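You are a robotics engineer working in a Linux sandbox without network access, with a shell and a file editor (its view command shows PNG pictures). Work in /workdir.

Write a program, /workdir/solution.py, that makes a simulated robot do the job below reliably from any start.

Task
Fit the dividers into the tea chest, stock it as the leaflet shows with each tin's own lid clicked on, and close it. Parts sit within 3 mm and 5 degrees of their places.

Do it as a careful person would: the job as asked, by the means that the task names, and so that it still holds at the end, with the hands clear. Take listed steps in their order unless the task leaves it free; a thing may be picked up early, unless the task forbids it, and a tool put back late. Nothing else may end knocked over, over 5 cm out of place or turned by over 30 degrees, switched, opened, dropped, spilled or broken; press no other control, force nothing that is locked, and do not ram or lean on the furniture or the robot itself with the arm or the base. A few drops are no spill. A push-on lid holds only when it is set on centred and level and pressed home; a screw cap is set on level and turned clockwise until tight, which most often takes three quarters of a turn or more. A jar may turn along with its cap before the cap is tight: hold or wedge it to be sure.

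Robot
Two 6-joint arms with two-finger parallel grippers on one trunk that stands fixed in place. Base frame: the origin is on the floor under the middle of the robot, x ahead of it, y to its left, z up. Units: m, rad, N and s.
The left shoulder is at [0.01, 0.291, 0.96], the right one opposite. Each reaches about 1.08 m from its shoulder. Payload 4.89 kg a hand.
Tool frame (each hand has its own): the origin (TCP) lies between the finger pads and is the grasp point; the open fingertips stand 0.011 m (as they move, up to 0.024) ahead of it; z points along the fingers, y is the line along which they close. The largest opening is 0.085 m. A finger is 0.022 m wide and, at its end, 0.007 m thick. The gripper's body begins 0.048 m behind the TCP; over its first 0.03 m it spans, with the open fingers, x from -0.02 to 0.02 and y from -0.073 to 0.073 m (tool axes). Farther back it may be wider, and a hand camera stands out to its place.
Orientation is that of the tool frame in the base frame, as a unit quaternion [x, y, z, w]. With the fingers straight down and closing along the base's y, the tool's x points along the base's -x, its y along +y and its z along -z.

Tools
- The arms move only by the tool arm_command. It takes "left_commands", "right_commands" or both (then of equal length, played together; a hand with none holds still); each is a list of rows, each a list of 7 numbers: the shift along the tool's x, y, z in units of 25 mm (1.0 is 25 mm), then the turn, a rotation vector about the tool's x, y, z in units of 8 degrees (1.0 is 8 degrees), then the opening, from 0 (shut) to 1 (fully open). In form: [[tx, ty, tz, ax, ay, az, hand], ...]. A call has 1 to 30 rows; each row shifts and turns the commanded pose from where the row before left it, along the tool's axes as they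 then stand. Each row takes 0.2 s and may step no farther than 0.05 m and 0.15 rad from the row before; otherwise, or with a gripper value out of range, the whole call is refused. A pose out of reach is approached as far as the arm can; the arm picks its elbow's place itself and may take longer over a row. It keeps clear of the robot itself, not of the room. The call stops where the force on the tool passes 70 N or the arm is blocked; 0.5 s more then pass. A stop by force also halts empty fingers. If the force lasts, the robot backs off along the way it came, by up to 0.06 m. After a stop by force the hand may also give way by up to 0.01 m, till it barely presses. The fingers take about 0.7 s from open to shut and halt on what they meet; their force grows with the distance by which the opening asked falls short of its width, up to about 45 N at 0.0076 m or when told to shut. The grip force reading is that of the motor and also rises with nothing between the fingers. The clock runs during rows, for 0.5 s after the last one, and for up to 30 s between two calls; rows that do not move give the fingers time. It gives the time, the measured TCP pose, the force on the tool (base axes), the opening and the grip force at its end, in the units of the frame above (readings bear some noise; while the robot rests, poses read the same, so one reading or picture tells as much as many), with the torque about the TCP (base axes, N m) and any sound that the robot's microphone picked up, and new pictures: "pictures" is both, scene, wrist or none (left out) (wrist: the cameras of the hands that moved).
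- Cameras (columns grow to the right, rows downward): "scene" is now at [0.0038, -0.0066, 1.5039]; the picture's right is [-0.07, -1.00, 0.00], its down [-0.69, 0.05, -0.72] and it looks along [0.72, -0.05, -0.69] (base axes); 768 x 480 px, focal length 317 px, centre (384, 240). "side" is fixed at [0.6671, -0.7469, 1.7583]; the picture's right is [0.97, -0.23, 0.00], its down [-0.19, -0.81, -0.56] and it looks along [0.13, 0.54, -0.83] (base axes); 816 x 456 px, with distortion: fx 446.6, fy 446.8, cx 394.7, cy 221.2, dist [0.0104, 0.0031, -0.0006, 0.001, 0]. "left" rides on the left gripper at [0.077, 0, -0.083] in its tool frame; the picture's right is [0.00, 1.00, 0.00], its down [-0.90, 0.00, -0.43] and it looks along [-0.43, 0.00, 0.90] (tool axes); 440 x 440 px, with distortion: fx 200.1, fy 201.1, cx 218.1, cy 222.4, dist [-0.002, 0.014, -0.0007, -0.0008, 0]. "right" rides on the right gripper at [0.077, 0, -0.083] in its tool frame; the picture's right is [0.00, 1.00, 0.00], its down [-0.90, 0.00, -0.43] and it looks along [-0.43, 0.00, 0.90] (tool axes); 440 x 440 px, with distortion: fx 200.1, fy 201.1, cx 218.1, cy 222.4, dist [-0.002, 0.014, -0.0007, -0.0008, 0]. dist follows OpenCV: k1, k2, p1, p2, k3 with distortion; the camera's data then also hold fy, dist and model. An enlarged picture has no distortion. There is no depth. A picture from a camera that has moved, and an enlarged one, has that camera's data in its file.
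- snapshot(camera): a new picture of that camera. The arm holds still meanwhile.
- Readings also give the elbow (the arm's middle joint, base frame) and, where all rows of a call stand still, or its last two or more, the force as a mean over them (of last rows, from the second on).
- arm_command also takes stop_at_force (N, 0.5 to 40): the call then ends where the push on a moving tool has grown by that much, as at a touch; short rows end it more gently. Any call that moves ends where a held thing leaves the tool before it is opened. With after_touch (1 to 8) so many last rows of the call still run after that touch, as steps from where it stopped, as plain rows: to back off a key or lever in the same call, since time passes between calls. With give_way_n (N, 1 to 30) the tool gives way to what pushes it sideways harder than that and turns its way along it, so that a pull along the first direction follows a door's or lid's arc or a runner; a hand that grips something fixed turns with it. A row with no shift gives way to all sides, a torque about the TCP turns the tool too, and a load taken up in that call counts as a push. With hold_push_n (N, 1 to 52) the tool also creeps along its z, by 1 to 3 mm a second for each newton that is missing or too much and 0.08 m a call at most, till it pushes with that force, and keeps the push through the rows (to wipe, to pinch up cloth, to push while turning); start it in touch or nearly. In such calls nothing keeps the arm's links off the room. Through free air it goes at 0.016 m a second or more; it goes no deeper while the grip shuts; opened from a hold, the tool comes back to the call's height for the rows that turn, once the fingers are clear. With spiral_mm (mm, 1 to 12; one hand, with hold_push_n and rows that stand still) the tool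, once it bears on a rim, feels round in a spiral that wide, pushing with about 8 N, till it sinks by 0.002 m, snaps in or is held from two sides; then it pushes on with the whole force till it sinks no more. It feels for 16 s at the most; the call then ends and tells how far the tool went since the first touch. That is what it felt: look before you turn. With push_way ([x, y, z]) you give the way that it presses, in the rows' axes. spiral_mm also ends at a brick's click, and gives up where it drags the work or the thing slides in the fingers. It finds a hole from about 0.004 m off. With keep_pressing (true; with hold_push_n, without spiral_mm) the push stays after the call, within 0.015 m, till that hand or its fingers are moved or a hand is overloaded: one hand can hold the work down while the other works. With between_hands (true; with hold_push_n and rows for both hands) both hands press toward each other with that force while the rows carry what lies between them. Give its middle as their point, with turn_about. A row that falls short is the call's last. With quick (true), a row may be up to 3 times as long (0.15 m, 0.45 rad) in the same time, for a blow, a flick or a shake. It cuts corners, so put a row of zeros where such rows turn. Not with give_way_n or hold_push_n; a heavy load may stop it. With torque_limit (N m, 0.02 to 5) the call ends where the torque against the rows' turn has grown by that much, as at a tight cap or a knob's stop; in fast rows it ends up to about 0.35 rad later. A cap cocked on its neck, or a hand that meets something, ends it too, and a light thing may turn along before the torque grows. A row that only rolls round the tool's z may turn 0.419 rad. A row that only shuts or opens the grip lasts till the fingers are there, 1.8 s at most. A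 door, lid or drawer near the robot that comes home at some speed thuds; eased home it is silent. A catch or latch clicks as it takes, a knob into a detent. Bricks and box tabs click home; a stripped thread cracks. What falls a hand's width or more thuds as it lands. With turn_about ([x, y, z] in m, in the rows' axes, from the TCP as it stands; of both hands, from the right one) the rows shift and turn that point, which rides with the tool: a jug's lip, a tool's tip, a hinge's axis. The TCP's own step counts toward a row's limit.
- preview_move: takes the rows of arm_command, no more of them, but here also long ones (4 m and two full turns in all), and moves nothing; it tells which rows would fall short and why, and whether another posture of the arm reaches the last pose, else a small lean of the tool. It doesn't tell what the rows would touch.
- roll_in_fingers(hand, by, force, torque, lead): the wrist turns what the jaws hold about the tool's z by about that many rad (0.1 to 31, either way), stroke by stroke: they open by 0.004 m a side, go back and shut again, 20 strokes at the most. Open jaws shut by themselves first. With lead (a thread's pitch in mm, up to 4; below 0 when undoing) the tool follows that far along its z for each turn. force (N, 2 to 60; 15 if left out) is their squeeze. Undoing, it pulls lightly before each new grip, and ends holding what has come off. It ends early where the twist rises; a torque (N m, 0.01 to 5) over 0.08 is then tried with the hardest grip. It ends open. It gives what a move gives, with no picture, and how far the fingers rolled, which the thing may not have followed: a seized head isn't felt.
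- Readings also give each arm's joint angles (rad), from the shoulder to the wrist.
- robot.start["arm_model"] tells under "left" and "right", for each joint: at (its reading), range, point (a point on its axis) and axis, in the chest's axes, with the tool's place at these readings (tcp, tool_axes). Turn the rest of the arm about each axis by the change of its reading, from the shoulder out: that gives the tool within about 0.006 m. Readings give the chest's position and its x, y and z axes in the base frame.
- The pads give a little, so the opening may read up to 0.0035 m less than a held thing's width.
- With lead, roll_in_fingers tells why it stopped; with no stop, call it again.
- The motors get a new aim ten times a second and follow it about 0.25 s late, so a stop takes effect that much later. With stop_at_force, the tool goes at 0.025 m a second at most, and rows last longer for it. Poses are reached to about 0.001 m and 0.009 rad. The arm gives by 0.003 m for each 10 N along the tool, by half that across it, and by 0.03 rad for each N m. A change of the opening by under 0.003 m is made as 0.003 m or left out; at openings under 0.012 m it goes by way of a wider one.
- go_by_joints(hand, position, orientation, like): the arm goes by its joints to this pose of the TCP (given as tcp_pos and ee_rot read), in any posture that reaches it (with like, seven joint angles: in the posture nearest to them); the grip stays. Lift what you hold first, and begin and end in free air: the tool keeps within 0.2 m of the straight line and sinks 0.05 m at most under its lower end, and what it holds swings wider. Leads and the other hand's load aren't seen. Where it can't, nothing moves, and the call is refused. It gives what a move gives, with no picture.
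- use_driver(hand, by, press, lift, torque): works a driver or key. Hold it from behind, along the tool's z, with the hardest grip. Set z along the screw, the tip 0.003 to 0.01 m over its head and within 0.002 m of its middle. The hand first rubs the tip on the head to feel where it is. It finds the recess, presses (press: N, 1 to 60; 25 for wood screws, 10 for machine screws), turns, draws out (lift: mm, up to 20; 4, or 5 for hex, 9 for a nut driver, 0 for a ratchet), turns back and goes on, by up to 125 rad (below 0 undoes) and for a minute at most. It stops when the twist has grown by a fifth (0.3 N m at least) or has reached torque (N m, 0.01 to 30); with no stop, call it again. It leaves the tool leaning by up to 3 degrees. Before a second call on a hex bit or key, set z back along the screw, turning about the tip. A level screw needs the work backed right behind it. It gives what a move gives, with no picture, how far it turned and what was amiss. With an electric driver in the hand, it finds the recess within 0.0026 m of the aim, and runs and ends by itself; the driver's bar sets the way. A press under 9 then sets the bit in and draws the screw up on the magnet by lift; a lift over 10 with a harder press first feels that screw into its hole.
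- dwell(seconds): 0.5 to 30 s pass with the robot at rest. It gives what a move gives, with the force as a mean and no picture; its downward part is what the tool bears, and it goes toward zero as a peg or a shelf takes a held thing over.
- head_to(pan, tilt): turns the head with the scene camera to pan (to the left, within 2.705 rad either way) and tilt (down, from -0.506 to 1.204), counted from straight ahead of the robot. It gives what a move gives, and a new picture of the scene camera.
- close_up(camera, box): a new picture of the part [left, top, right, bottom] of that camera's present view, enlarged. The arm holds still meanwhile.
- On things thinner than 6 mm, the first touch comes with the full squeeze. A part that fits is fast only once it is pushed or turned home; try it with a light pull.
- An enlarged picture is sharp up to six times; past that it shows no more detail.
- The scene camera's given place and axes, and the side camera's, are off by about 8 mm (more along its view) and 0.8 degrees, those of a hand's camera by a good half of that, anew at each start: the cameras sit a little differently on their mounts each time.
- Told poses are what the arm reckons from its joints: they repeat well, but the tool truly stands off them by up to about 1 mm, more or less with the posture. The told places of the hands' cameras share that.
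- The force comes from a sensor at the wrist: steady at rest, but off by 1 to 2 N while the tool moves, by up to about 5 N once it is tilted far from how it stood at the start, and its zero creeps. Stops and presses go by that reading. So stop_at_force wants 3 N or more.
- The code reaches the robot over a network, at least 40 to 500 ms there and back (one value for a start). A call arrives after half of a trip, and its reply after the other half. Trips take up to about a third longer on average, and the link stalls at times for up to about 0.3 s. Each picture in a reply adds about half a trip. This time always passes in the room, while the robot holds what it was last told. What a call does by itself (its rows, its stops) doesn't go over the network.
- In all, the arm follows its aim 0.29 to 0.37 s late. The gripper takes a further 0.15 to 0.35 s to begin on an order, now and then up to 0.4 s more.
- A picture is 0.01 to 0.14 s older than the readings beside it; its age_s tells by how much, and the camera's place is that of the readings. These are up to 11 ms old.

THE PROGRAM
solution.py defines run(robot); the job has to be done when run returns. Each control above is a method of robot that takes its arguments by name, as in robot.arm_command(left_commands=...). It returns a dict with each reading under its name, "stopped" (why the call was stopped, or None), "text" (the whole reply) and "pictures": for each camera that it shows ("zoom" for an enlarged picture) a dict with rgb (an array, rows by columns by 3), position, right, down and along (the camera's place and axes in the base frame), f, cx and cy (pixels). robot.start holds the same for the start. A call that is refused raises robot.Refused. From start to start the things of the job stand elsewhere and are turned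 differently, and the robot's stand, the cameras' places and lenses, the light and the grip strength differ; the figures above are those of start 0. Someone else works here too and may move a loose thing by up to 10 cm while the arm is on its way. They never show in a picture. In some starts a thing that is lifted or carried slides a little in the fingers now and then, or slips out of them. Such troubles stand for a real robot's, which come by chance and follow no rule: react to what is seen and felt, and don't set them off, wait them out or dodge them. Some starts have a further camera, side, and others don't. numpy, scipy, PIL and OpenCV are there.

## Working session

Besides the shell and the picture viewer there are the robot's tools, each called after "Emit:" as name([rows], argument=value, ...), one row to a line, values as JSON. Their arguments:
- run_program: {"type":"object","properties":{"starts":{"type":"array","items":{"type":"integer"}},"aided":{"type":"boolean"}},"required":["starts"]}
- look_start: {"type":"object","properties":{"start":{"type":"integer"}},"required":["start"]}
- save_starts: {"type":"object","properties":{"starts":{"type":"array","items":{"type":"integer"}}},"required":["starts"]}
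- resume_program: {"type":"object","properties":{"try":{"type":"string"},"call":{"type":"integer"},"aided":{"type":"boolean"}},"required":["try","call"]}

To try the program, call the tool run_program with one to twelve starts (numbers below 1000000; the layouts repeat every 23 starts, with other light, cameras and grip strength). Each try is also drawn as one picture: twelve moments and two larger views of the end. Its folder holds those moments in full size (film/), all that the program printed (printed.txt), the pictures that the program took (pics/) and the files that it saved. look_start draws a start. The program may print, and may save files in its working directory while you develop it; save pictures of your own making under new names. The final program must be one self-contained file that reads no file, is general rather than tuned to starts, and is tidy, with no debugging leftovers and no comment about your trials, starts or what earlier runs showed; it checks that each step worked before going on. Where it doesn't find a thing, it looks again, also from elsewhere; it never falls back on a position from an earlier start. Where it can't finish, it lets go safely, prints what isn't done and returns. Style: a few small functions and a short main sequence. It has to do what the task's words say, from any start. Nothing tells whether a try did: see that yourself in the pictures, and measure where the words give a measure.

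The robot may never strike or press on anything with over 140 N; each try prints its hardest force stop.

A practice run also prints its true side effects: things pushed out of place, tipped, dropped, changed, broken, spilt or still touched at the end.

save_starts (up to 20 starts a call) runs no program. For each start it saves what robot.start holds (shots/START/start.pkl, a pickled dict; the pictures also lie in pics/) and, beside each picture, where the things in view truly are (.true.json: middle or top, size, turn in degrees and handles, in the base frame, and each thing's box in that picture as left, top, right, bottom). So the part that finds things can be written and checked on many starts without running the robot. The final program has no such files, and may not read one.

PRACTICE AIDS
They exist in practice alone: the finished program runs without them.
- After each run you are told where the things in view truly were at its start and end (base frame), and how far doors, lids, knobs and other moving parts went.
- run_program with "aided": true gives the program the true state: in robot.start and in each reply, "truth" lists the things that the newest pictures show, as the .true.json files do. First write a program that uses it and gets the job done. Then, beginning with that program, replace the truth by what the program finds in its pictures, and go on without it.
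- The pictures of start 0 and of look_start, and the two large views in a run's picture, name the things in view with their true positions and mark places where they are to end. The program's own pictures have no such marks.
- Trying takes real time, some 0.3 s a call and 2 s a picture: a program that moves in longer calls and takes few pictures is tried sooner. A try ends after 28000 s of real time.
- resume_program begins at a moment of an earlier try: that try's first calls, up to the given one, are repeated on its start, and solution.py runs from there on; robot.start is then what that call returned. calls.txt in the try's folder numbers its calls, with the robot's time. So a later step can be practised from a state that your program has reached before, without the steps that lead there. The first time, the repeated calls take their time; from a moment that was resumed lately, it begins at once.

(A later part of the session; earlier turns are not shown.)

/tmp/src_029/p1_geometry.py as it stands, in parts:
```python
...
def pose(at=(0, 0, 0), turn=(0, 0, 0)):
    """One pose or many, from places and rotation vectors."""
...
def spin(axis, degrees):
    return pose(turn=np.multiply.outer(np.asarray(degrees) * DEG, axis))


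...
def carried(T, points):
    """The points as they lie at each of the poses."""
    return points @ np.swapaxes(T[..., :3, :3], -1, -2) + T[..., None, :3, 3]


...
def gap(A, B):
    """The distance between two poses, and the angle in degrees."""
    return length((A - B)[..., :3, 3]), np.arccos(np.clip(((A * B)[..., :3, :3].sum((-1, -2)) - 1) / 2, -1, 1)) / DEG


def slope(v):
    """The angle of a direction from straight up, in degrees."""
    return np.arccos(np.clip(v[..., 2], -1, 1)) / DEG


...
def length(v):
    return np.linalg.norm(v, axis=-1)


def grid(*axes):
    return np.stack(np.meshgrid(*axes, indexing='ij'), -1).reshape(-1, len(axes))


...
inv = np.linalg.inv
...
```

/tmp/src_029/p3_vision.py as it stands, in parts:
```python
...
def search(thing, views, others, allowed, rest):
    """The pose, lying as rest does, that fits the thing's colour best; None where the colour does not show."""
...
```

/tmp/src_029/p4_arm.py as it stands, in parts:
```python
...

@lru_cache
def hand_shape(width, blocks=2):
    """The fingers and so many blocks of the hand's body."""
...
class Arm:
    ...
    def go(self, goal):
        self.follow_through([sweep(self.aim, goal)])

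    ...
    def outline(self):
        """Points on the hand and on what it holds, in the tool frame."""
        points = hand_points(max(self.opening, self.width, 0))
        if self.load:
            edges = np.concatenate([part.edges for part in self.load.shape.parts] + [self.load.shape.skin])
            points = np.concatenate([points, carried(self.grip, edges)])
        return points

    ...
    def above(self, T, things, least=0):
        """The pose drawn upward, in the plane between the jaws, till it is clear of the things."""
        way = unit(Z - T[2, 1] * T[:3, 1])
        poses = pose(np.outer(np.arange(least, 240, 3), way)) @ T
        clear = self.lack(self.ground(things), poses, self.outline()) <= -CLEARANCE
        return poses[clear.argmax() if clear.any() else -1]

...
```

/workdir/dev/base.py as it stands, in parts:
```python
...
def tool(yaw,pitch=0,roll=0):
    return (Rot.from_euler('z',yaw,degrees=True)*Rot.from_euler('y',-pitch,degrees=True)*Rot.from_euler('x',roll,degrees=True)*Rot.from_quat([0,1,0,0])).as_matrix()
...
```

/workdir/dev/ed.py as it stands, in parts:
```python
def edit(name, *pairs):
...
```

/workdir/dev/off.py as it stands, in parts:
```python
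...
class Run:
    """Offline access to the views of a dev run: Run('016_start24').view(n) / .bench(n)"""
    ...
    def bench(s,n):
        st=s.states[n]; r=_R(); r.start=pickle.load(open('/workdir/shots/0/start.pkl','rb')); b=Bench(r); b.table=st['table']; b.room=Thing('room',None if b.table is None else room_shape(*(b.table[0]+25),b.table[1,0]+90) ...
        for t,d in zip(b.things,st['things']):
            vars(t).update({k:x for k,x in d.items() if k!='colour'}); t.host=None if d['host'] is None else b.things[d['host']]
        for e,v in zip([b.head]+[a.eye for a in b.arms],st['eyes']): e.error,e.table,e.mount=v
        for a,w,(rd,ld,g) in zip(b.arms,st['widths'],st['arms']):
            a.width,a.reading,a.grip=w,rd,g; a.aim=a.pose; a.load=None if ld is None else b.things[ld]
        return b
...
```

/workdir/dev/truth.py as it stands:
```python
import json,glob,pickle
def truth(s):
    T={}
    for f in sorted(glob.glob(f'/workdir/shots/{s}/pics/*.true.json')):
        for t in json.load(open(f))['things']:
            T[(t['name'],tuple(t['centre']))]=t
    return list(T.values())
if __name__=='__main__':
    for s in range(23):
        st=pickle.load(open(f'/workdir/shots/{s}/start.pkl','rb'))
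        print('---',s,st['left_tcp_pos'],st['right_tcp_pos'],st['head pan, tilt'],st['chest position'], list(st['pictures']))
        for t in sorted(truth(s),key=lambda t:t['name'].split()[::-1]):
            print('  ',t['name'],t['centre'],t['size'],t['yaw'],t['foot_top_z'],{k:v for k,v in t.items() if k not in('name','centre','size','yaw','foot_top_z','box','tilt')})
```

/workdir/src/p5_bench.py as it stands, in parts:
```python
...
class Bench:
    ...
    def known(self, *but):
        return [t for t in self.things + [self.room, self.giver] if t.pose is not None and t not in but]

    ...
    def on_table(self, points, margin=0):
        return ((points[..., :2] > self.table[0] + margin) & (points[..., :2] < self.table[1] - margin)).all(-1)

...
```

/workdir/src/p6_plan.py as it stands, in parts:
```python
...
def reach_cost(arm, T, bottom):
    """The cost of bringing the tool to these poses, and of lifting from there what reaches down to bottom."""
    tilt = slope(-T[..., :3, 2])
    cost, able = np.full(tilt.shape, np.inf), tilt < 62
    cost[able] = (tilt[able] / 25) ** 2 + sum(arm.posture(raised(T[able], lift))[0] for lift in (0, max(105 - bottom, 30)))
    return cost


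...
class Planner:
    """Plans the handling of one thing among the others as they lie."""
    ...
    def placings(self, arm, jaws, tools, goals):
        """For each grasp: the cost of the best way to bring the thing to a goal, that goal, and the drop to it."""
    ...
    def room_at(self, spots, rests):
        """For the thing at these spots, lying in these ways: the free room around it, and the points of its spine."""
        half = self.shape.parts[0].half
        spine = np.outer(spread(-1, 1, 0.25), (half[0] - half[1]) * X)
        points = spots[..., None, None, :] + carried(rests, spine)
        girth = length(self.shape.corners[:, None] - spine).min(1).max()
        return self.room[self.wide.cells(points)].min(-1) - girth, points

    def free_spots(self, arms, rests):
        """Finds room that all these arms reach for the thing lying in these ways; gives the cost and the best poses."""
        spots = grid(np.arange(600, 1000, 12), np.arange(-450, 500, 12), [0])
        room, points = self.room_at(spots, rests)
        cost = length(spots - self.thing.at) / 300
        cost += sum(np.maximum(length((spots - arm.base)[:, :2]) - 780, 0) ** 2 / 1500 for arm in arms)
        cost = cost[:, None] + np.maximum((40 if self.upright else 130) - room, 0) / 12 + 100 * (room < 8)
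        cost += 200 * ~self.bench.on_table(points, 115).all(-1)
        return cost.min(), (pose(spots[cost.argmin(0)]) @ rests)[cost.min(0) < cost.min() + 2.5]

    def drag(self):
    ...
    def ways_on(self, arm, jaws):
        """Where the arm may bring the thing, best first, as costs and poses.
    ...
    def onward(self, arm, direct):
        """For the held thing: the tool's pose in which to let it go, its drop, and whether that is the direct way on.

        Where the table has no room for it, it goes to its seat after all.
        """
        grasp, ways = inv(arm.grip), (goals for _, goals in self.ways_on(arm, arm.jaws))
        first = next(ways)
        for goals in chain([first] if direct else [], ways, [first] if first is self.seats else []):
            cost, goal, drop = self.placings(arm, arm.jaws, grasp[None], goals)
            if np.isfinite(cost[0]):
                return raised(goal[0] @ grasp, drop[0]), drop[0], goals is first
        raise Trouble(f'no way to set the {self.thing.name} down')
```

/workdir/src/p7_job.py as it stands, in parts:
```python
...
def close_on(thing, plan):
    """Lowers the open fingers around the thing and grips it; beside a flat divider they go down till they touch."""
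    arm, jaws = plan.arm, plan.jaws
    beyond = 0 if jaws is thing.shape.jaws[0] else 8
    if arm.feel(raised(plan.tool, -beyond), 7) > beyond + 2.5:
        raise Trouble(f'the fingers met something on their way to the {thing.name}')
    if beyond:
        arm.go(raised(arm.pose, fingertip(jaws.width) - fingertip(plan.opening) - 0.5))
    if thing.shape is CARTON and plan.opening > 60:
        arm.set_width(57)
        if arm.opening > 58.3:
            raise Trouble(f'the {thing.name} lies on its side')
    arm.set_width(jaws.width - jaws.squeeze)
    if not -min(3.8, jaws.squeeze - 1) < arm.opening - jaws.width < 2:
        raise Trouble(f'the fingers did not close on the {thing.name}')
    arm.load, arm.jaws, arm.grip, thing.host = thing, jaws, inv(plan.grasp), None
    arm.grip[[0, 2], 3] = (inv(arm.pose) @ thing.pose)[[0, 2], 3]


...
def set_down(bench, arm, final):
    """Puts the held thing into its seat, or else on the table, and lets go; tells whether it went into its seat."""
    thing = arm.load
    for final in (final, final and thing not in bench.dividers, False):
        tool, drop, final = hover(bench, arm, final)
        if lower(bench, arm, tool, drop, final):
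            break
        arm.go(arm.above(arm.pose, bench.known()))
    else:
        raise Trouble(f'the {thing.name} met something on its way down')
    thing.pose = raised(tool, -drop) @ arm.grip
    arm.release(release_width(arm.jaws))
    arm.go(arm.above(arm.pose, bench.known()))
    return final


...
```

View /tmp/a.png

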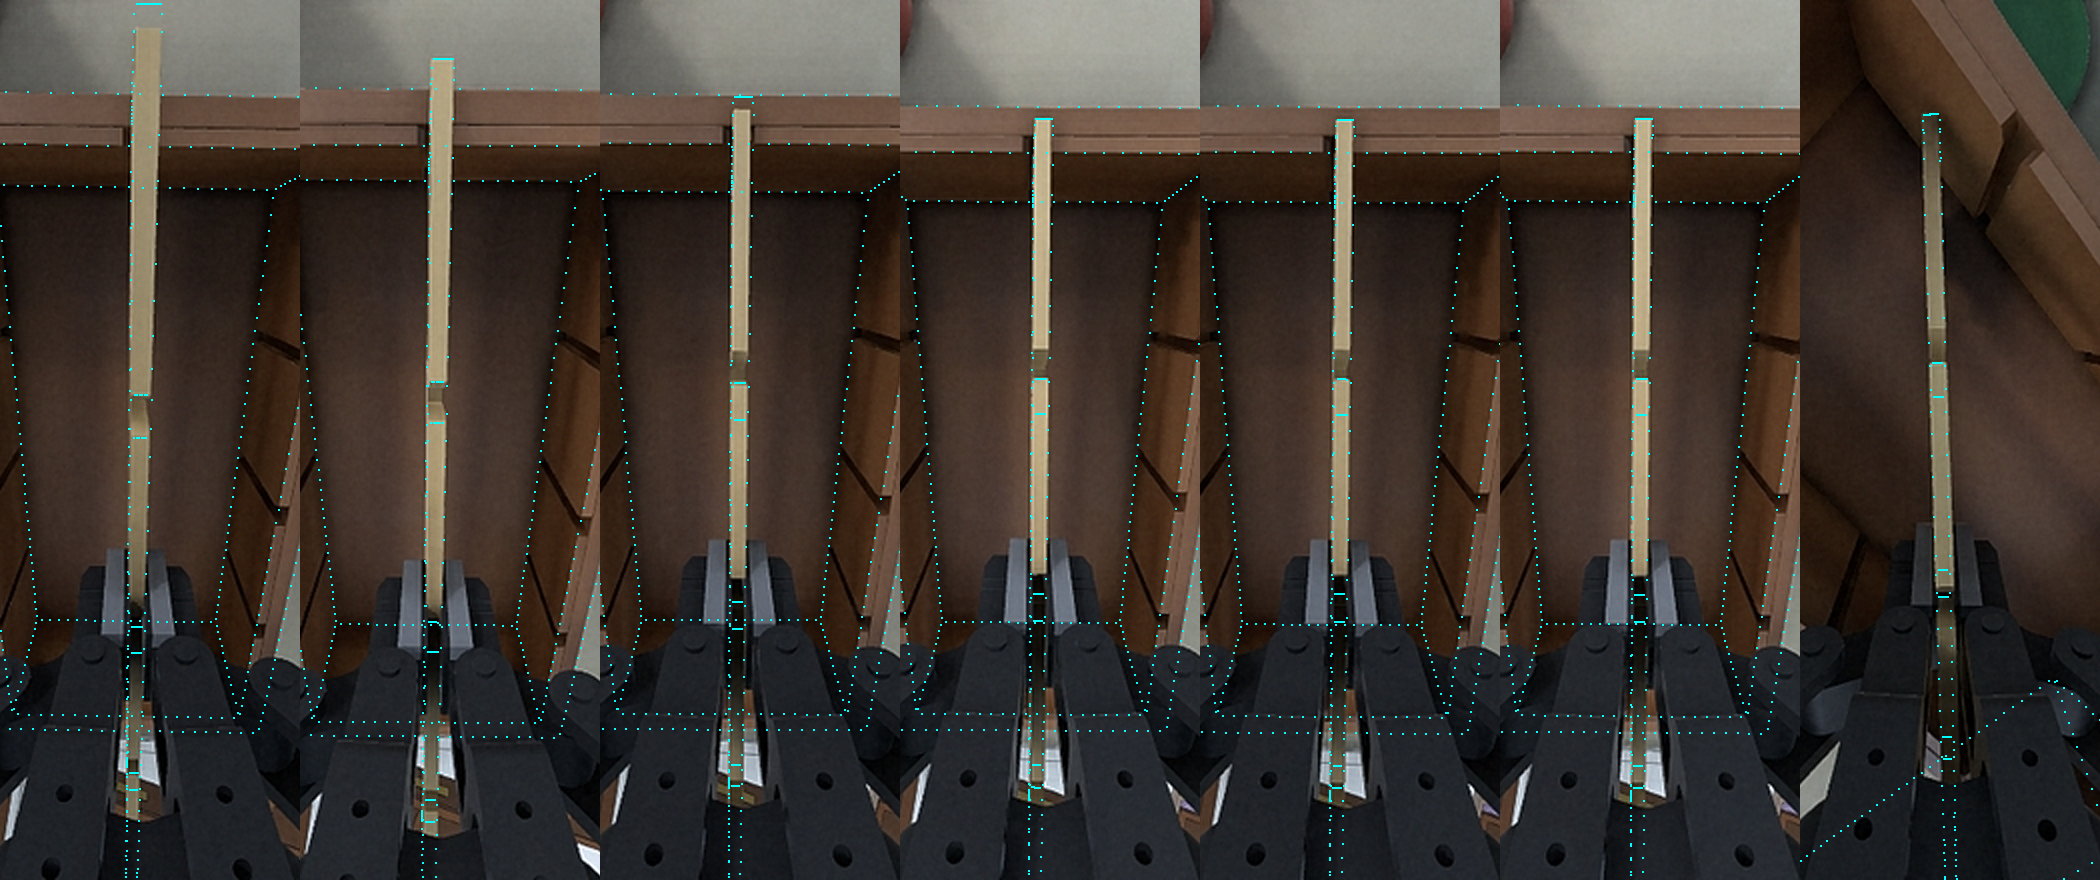

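```bash
cd /workdir; cat > dev/t_spot.py <<'E'
exec(open('/workdir/dev/off.py').read())
import re
names=sys.argv[1:] or [d.split('/')[-1] for d in sorted(glob.glob('/workdir/runs/029_*')+glob.glob('/workdir/runs/032_*'))]
for name in names:
    r=Run(name); L=open(r.dir+'/log.txt').read().split('\n')
    n=[int(m[1]) for i,l in enumerate(L) if (m:=re.search(r'see \[(\d+)\] (long divider.*?) \[',l)) and 'grip change' in L[i+1]][0]
    b=r.bench(n); t=b.dividers[0]; arm=[a for a in b.arms if a.load][0]; arm.jaws=t.shape.jaws[0]; g=arm.grip; row=[]
    for a in (0,3,-3,8,-8):
        arm.grip=spin(Y,a)@g; t.pose=arm.pose@arm.grip; t0=time.time(); p=Planner(b,t); tool,drop,fin=p.onward(arm,False); T=tool@arm.grip
        row.append('SEAT' if fin else '(%.0f %.0f t%.0f)'%(T[0,3],T[1,3],slope(T[:3,2])))
        if a==0 and len(names)<3:
            for c,goals in list(p.ways_on(arm,arm.jaws))[1:]:
                TT=goals@inv(arm.grip); print('  ',round(c,1),len(goals),np.unique(goals[:,:2,3].round(),axis=0).tolist(),'reach',reach_cost(arm,TT,0).round(1).tolist(),'cost',p.placings(arm,arm.jaws,inv(arm.grip)[None],goals)[0])
    print(name,*row,'%.2fs'%(time.time()-t0),flush=True)
E
python3 dev/t_spot.py 036_start137 032_start137; python3 dev/t_spot.py
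```

```text
   14.5 4 [[924.0, 234.0]] reach [1.2, 0.1, 0.1, 1.2] cost [0.2]
   30.5 4 [[924.0, 234.0]] reach [inf, inf, inf, inf] cost [inf]
   73.0 8 [[936.0, 210.0], [960.0, 258.0]] reach [inf, inf, 1.6, 1.7, inf, inf, 1.7, 1.6] cost [1.77]
036_start137 (924 234 t0) (924 234 t0) (924 234 t0) (924 234 t0) (924 234 t0) 0.06s
   14.5 4 [[924.0, 234.0]] reach [1.2, 0.2, 0.2, 1.2] cost [0.2]
   30.5 4 [[924.0, 234.0]] reach [inf, inf, inf, inf] cost [inf]
   73.0 8 [[936.0, 210.0], [960.0, 258.0]] reach [inf, inf, 1.4, 1.6, inf, inf, 1.9, 1.7] cost [1.61]
032_start137 (924 234 t0) (924 234 t0) (924 234 t0) (924 234 t0) (924 234 t0) 0.07s
029_start124 (840 258 t0) (840 258 t0) (840 258 t0) (840 258 t0) (840 258 t0) 0.06s
029_start125 (816 390 t0) (816 390 t0) (816 390 t0) (816 390 t0) (816 390 t0) 0.05s
029_start127 SEAT (924 138 t3) (924 138 t3) (924 138 t0) (924 138 t0) 0.06s
029_start128 SEAT (972 498 t3) (972 498 t3) (972 498 t8) (972 498 t8) 0.14s
029_start129 (948 330 t0) (948 330 t3) (948 330 t3) (948 330 t8) (948 330 t8) 0.17s
029_start130 (768 246 t0) (768 246 t0) (768 246 t0) (768 246 t0) (768 246 t0) 0.06s
029_start132 (828 450 t0) (828 450 t0) (828 450 t0) (828 450 t0) (828 450 t0) 0.06s
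029_start133 (828 390 t0) (828 390 t0) (828 390 t0) (828 390 t0) (828 390 t0) 0.06s
029_start134 (840 258 t0) (840 258 t0) (840 258 t0) (840 258 t0) (840 258 t0) 0.06s
029_start135 SEAT (876 318 t3) (876 318 t3) (876 318 t8) (876 318 t8) 0.14s
029_start149 (804 -54 t0) (804 -54 t0) (804 -54 t0) (804 -54 t0) (804 -54 t0) 0.06s
029_start154 SEAT (780 -150 t3) (780 -150 t3) (792 -150 t0) (792 -150 t0) 0.05s
032_start114 (744 498 t0) (744 498 t0) (744 498 t0) (744 498 t0) (744 498 t0) 0.06s
032_start115 (840 498 t0) (840 498 t0) (840 498 t0) (840 498 t0) (840 498 t0) 0.05s
032_start116 SEAT SEAT SEAT (864 -78 t8) (876 -54 t8) 0.16s
032_start117 (792 198 t0) (792 198 t0) (792 198 t0) (792 198 t0) (792 198 t0) 0.06s
032_start118 (864 378 t0) (804 402 t0) (864 378 t0) (804 402 t0) (864 378 t0) 0.06s
032_start119 (840 222 t0) (840 222 t0) (840 222 t0) (840 222 t0) (840 222 t0) 0.06s
Traceback (most recent call last):
  File "/workdir/dev/t_spot.py", line 9, in <module>
    arm.grip=spin(Y,a)@g; t.pose=arm.pose@arm.grip; t0=time.time(); p=Planner(b,t); tool,drop,fin=p.onward(arm,False); T=tool@arm.grip
                                                                                                  ~~~~~~~~^^^^^^^^^^^
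  File "<string>", line 1505, in onward
Trouble: no way to set the long divider down
```

```bash
cd /workdir; python3 dev/t_spot.py 029_start127 029_start128; python3 dev/t_spot.py 029_start135 029_start154;  python3 dev/t_spot.py 032_start116 032_start120 2>&1 | cut -c1-400; grep -n "def standing" -A8 src/p2_things.py; grep -n "class Ground" -A32 src/p*.py | cut -d- -f3-
```

```text
   18.1 4 [[924.0, 138.0]] reach [inf, inf, inf, inf] cost [inf]
   34.1 4 [[924.0, 138.0]] reach [inf, inf, inf, inf] cost [inf]
   73.9 4 [[924.0, 138.0]] reach [inf, inf, inf, inf] cost [inf]
029_start127 SEAT (924 138 t3) (924 138 t3) (924 138 t0) (924 138 t0) 0.05s
   22.3 8 [[984.0, 498.0]] reach [inf, inf, inf, inf, inf, inf, inf, inf] cost [inf]
   38.3 8 [[984.0, 498.0]] reach [inf, inf, inf, inf, inf, inf, inf, inf] cost [inf]
   76.5 8 [[972.0, 498.0], [984.0, 498.0]] reach [inf, inf, inf, inf, inf, inf, inf, inf] cost [inf]
029_start128 SEAT (972 498 t3) (972 498 t3) (972 498 t8) (972 498 t8) 0.16s
   8.5 4 [[876.0, 318.0]] reach [2.0, 0.0, 0.0, 2.0] cost [inf]
   24.5 4 [[876.0, 318.0]] reach [inf, inf, inf, inf] cost [inf]
   64.5 4 [[876.0, 318.0]] reach [1.9, 0.0, 0.0, 1.9] cost [inf]
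029_start135 SEAT (876 318 t3) (876 318 t3) (876 318 t8) (876 318 t8) 0.15s
   22.5 4 [[792.0, -150.0]] reach [inf, inf, inf, inf] cost [inf]
   38.5 4 [[792.0, -150.0]] reach [inf, inf, inf, inf] cost [inf]
   76.6 4 [[780.0, -150.0]] reach [inf, inf, inf, inf] cost [inf]
029_start154 SEAT (780 -150 t3) (780 -150 t3) (792 -150 t0) (792 -150 t0) 0.05s
   24.3 16 [[864.0, -90.0], [864.0, -66.0], [876.0, -66.0], [876.0, -54.0]] reach [inf, inf, inf, inf, inf, inf, inf, inf, inf, inf, inf, inf, inf, inf, inf, inf] cost [inf]
   40.3 16 [[864.0, -90.0], [864.0, -66.0], [876.0, -66.0], [876.0, -54.0]] reach [inf, inf, inf, inf, inf, inf, inf, inf, inf, inf, inf, inf, inf, inf, inf, inf] cost [inf]
   81.0 16 [[864.0, -90.0], [864.0, -78.0], [876.0, -66.0], [876.0, -54.0]] reach [inf, inf, inf, inf, inf, inf, inf, inf, inf, inf, inf, inf, inf, inf, inf, inf] cost [inf]
032_start116 SEAT SEAT SEAT (864 -78 t8) (876 -54 t8) 0.15s
Traceback (most recent call last):
  File "/workdir/dev/t_spot.py", line 9, in <module>
    arm.grip=spin(Y,a)@g; t.pose=arm.pose@arm.grip; t0=time.time(); p=Planner(b,t); tool,drop,fin=p.onward(arm,False); T=tool@arm.grip
                                                                                                  ~~~~~~~~^^^^^^^^^^^
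  File "<string>", line 1505, in onward
Trouble: no way to set the long divider down
118:    def standing(self, T):
119-        """The poses raised or lowered till the shape touches the table."""
120-        return raised(T, -carried(T, self.corners)[..., 2].min(-1))
121-
122-    def lying(self, T):
123-        """The nearest pose in which the shape lies flat on the table."""
124-        axis = T[:3, abs(T[2, :3]).argmax()]
125-        up = axis * np.sign(axis[2])
126-        return self.standing(nudged(T, np.r_[0, 0, 0, unit(np.cross(up, Z)) * slope(up) * DEG]))
src/p4_arm.py:48:class Ground:
    """A height map of the things on the table, each grown sideways by a margin."""
    LOW, HIGH = np.array([400, -800]), np.array([1350, 900])

    def __init__(self, things, margin):
        self.cell = 0.5 if margin < 4 else 2.0
        self.heights = np.zeros(((self.HIGH - self.LOW) / self.cell).astype(int)[::-1], np.float32)
        solids = [carried(t.pose, part.corners) for t in things for part in t.shape.parts]
        for corners in sorted(solids, key=lambda c: c[:, 2].max()):
            outline = cv2.convexHull(np.rint(16 * (corners[:, :2] - self.LOW) / self.cell).astype(np.int32))
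            top = float(corners[:, 2].max())
            cv2.fillConvexPoly(self.heights, outline, top, shift=4)
            cv2.polylines(self.heights, [outline], True, top, max(1, round(2 * margin / self.cell)), shift=4)

    def cells(self, points):
        cell = np.rint((np.clip(points[..., :2], self.LOW, self.HIGH - 2) - self.LOW) / self.cell).astype(int)
        return cell[..., 1], cell[..., 0]

    def at(self, points):
        return self.heights[self.cells(points)]

    def lack(self, points):
        """How far each set of points has to rise to be clear."""
        return (self.at(points) - points[..., 2]).max(-1)


def sweep(A, B, turns=0, via=(0, 0, 0), spacing=8):
    """Closely spaced poses from A to B: a turn about the vertical and a tilt, on a line bent by via."""
    D = B[:3, :3] @ A[:3, :3].T
    yaw = np.arctan2(D[1, 0] - D[0, 1], D[0, 0] + D[1, 1]) + 2 * np.pi * turns
    tilt = Rotation.from_matrix(pose(turn=-yaw * Z)[:3, :3] @ D).as_rotvec()
    a, b = A[:3, 3], B[:3, 3]
    n = max((length(b - a) + 2 * length(via)) / spacing, (abs(yaw) + length(tilt)) / 0.03, 1)
```

```bash
cd /workdir; grep -n "self.load, \|self.load = \|self.grip" src/p4_arm.py | head; python3 - <<'E'
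exec(open('/workdir/dev/ed.py').read())
edit('p6',('''@lru_cache
def grasps''','''SPOTS = grid(np.arange(600, 1000, 12), np.arange(-450, 500, 12), [0])       # where things may be set down


@lru_cache
def grasps'''),
('''        spots = grid(np.arange(600, 1000, 12), np.arange(-450, 500, 12), [0])
        room, points = self.room_at(spots, rests)
        cost = length(spots - self.thing.at) / 300
        cost += sum(np.maximum(length((spots - arm.base)[:, :2]) - 780, 0) ** 2 / 1500 for arm in arms)
''','''        room, points = self.room_at(SPOTS, rests)
        cost = length(SPOTS - self.thing.at) / 300
        cost += sum(np.maximum(length((SPOTS - arm.base)[:, :2]) - 780, 0) ** 2 / 1500 for arm in arms)
'''),
('''        return cost.min(), (pose(spots[cost.argmin(0)]) @ rests)[cost.min(0) < cost.min() + 2.5]
''','''        return cost.min(), (pose(SPOTS[cost.argmin(0)]) @ rests)[cost.min(0) < cost.min() + 2.5]

    def nooks(self, arm):
        """Yields the narrow places within reach where the held thing, if it is a divider, can still stand; best first."""
        if self.thing in self.bench.dividers:
            rests = spin(Z, range(0, 360, 15)) @ self.shape.rests[0]
            room, points = self.room_at(SPOTS, rests)
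            free = (room > -10) & self.bench.on_table(points, 70).all(-1)
            poses = (pose(SPOTS)[:, None] @ rests)[free]
            cost = reach_cost(arm, poses @ inv(arm.grip), 0) + sum(gap(self.thing.pose, poses)) / 100
            yield from poses[np.argsort(cost - np.minimum(room[free], 30) / 4)[:200], None]
'''),
('''        for goals in chain([first] if direct else [], ways, [first] if first is self.seats else []):''',
 '''        for goals in chain([first] if direct else [], ways, self.nooks(arm), [first] if first is self.seats else []):'''))
edit('p4',('''        """Points on the hand and on what it holds, in the tool frame."""''','''        """Points on the hand and on what it holds, in the tool frame, however far that may sway in the fingers."""'''),
('''            points = np.concatenate([points, carried(self.grip, edges)])''','''            points = np.concatenate([points, *carried(spin(Y, np.unique([-self.sway, self.sway])) @ self.grip, edges)])'''))
edit('p7',('''    arm.load, arm.jaws, arm.grip, thing.host = thing, jaws, inv(plan.grasp), None
''','''    arm.load, arm.jaws, arm.grip, arm.sway, thing.host = thing, jaws, inv(plan.grasp), 0, None
'''),
('''    """Puts the held thing into its seat, or else on the table, and lets go; tells whether it went into its seat."""
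''','''    """Puts the held thing into its seat, or else on the table, and lets go; tells whether it went into its seat.

    Once it has met something, it may have turned in the fingers and is carried higher.
    """
'''),
('''            break
        arm.go(arm.above(arm.pose, bench.known()))
''','''            break
        arm.sway = 11
        arm.go(arm.above(arm.pose, bench.known()))
'''))
E
grep -n "class Arm" -A16 src/p4_arm.py; grep -n "^def spin" -A5 src/p1_geometry.py; grep -n "^def gap" -A5 src/p1_geometry.py;  grep -n "^def carried" -A5 src/p1_geometry.py
```

```text
96:        self.load = self.jaws = self.grip = None
163:            self.load.pose = self.pose @ self.grip
165:                slipped, self.load = self.load, None
223:        self.load = None
231:            points = np.concatenate([points, carried(self.grip, edges)])
87:class Arm:
88-    """One UR5e arm with its gripper."""
89-
90-    def __init__(self, robot, side):
91-        self.robot, self.side, self.reading = robot, side, robot.start
92-        self.mirror = np.array([1, -1 if side == 'left' else 1, 1])
93-        self.base = 1000 * np.add(robot.start['chest position'], robot.start['arm_model'][side]['point'][0]) - TABLE_TOP
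94-        self.home = pose(self.base + (400, -90 * self.mirror[1], 130)) @ DOWN
95-        self.width, self.snaps = FULL_OPENING, 0
96-        self.load = self.jaws = self.grip = None
97-        self.aim, self.eye = self.pose, Eye(robot, side, self)
98-
99-    @property
100-    def pose(self):
101-        return pose(1000 * np.array(self.reading[self.side + '_tcp_pos']) - TABLE_TOP,
102-                    Rotation.from_quat(self.reading[self.side + '_ee_rot']).as_rotvec())
103-
40:def spin(axis, degrees):
41-    return pose(turn=np.multiply.outer(np.asarray(degrees) * DEG, axis))
42-
43-
44-def raised(T, height):
45-    return pose(np.multiply.outer(height, Z)) @ T
65:def gap(A, B):
66-    """The distance between two poses, and the angle in degrees."""
67-    return length((A - B)[..., :3, 3]), np.arccos(np.clip(((A * B)[..., :3, :3].sum((-1, -2)) - 1) / 2, -1, 1)) / DEG
68-
69-
70-def slope(v):
55:def carried(T, points):
56-    """The points as they lie at each of the poses."""
57-    return points @ np.swapaxes(T[..., :3, :3], -1, -2) + T[..., None, :3, 3]
58-
59-
60-def turn_between(A, B):
```

```bash
cd /workdir; grep -n "sway" src/*.py; grep -n "self.width, self.snaps" src/*.py; grep -n "nooks\|SPOTS" src/*.py; cat dev/t_spot.py
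```

```text
src/p4_arm.py:227:        """Points on the hand and on what it holds, in the tool frame, however far that may sway in the fingers."""
src/p4_arm.py:231:            points = np.concatenate([points, *carried(spin(Y, np.unique([-self.sway, self.sway])) @ self.grip, edges)])
src/p7_job.py:51:    arm.load, arm.jaws, arm.grip, arm.sway, thing.host = thing, jaws, inv(plan.grasp), 0, None
src/p7_job.py:153:        arm.sway = 11
src/p4_arm.py:95:        self.width, self.snaps = FULL_OPENING, 0
src/p6_plan.py:3:SPOTS = grid(np.arange(600, 1000, 12), np.arange(-450, 500, 12), [0])       # where things may be set down
src/p6_plan.py:115:        room, points = self.room_at(SPOTS, rests)
src/p6_plan.py:116:        cost = length(SPOTS - self.thing.at) / 300
src/p6_plan.py:117:        cost += sum(np.maximum(length((SPOTS - arm.base)[:, :2]) - 780, 0) ** 2 / 1500 for arm in arms)
src/p6_plan.py:120:        return cost.min(), (pose(SPOTS[cost.argmin(0)]) @ rests)[cost.min(0) < cost.min() + 2.5]
src/p6_plan.py:122:    def nooks(self, arm):
src/p6_plan.py:126:            room, points = self.room_at(SPOTS, rests)
src/p6_plan.py:128:            poses = (pose(SPOTS)[:, None] @ rests)[free]
src/p6_plan.py:197:        for goals in chain([first] if direct else [], ways, self.nooks(arm), [first] if first is self.seats else []):
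exec(open('/workdir/dev/off.py').read())
import re
names=sys.argv[1:] or [d.split('/')[-1] for d in sorted(glob.glob('/workdir/runs/029_*')+glob.glob('/workdir/runs/032_*'))]
for name in names:
    r=Run(name); L=open(r.dir+'/log.txt').read().split('\n')
    n=[int(m[1]) for i,l in enumerate(L) if (m:=re.search(r'see \[(\d+)\] (long divider.*?) \[',l)) and 'grip change' in L[i+1]][0]
    b=r.bench(n); t=b.dividers[0]; arm=[a for a in b.arms if a.load][0]; arm.jaws=t.shape.jaws[0]; g=arm.grip; row=[]
    for a in (0,3,-3,8,-8):
        arm.grip=spin(Y,a)@g; t.pose=arm.pose@arm.grip; t0=time.time(); p=Planner(b,t); tool,drop,fin=p.onward(arm,False); T=tool@arm.grip
        row.append('SEAT' if fin else '(%.0f %.0f t%.0f)'%(T[0,3],T[1,3],slope(T[:3,2])))
        if a==0 and len(names)<3:
            for c,goals in list(p.ways_on(arm,arm.jaws))[1:]:
                TT=goals@inv(arm.grip); print('  ',round(c,1),len(goals),np.unique(goals[:,:2,3].round(),axis=0).tolist(),'reach',reach_cost(arm,TT,0).round(1).tolist(),'cost',p.placings(arm,arm.jaws,inv(arm.grip)[None],goals)[0])
    print(name,*row,'%.2fs'%(time.time()-t0),flush=True)
```

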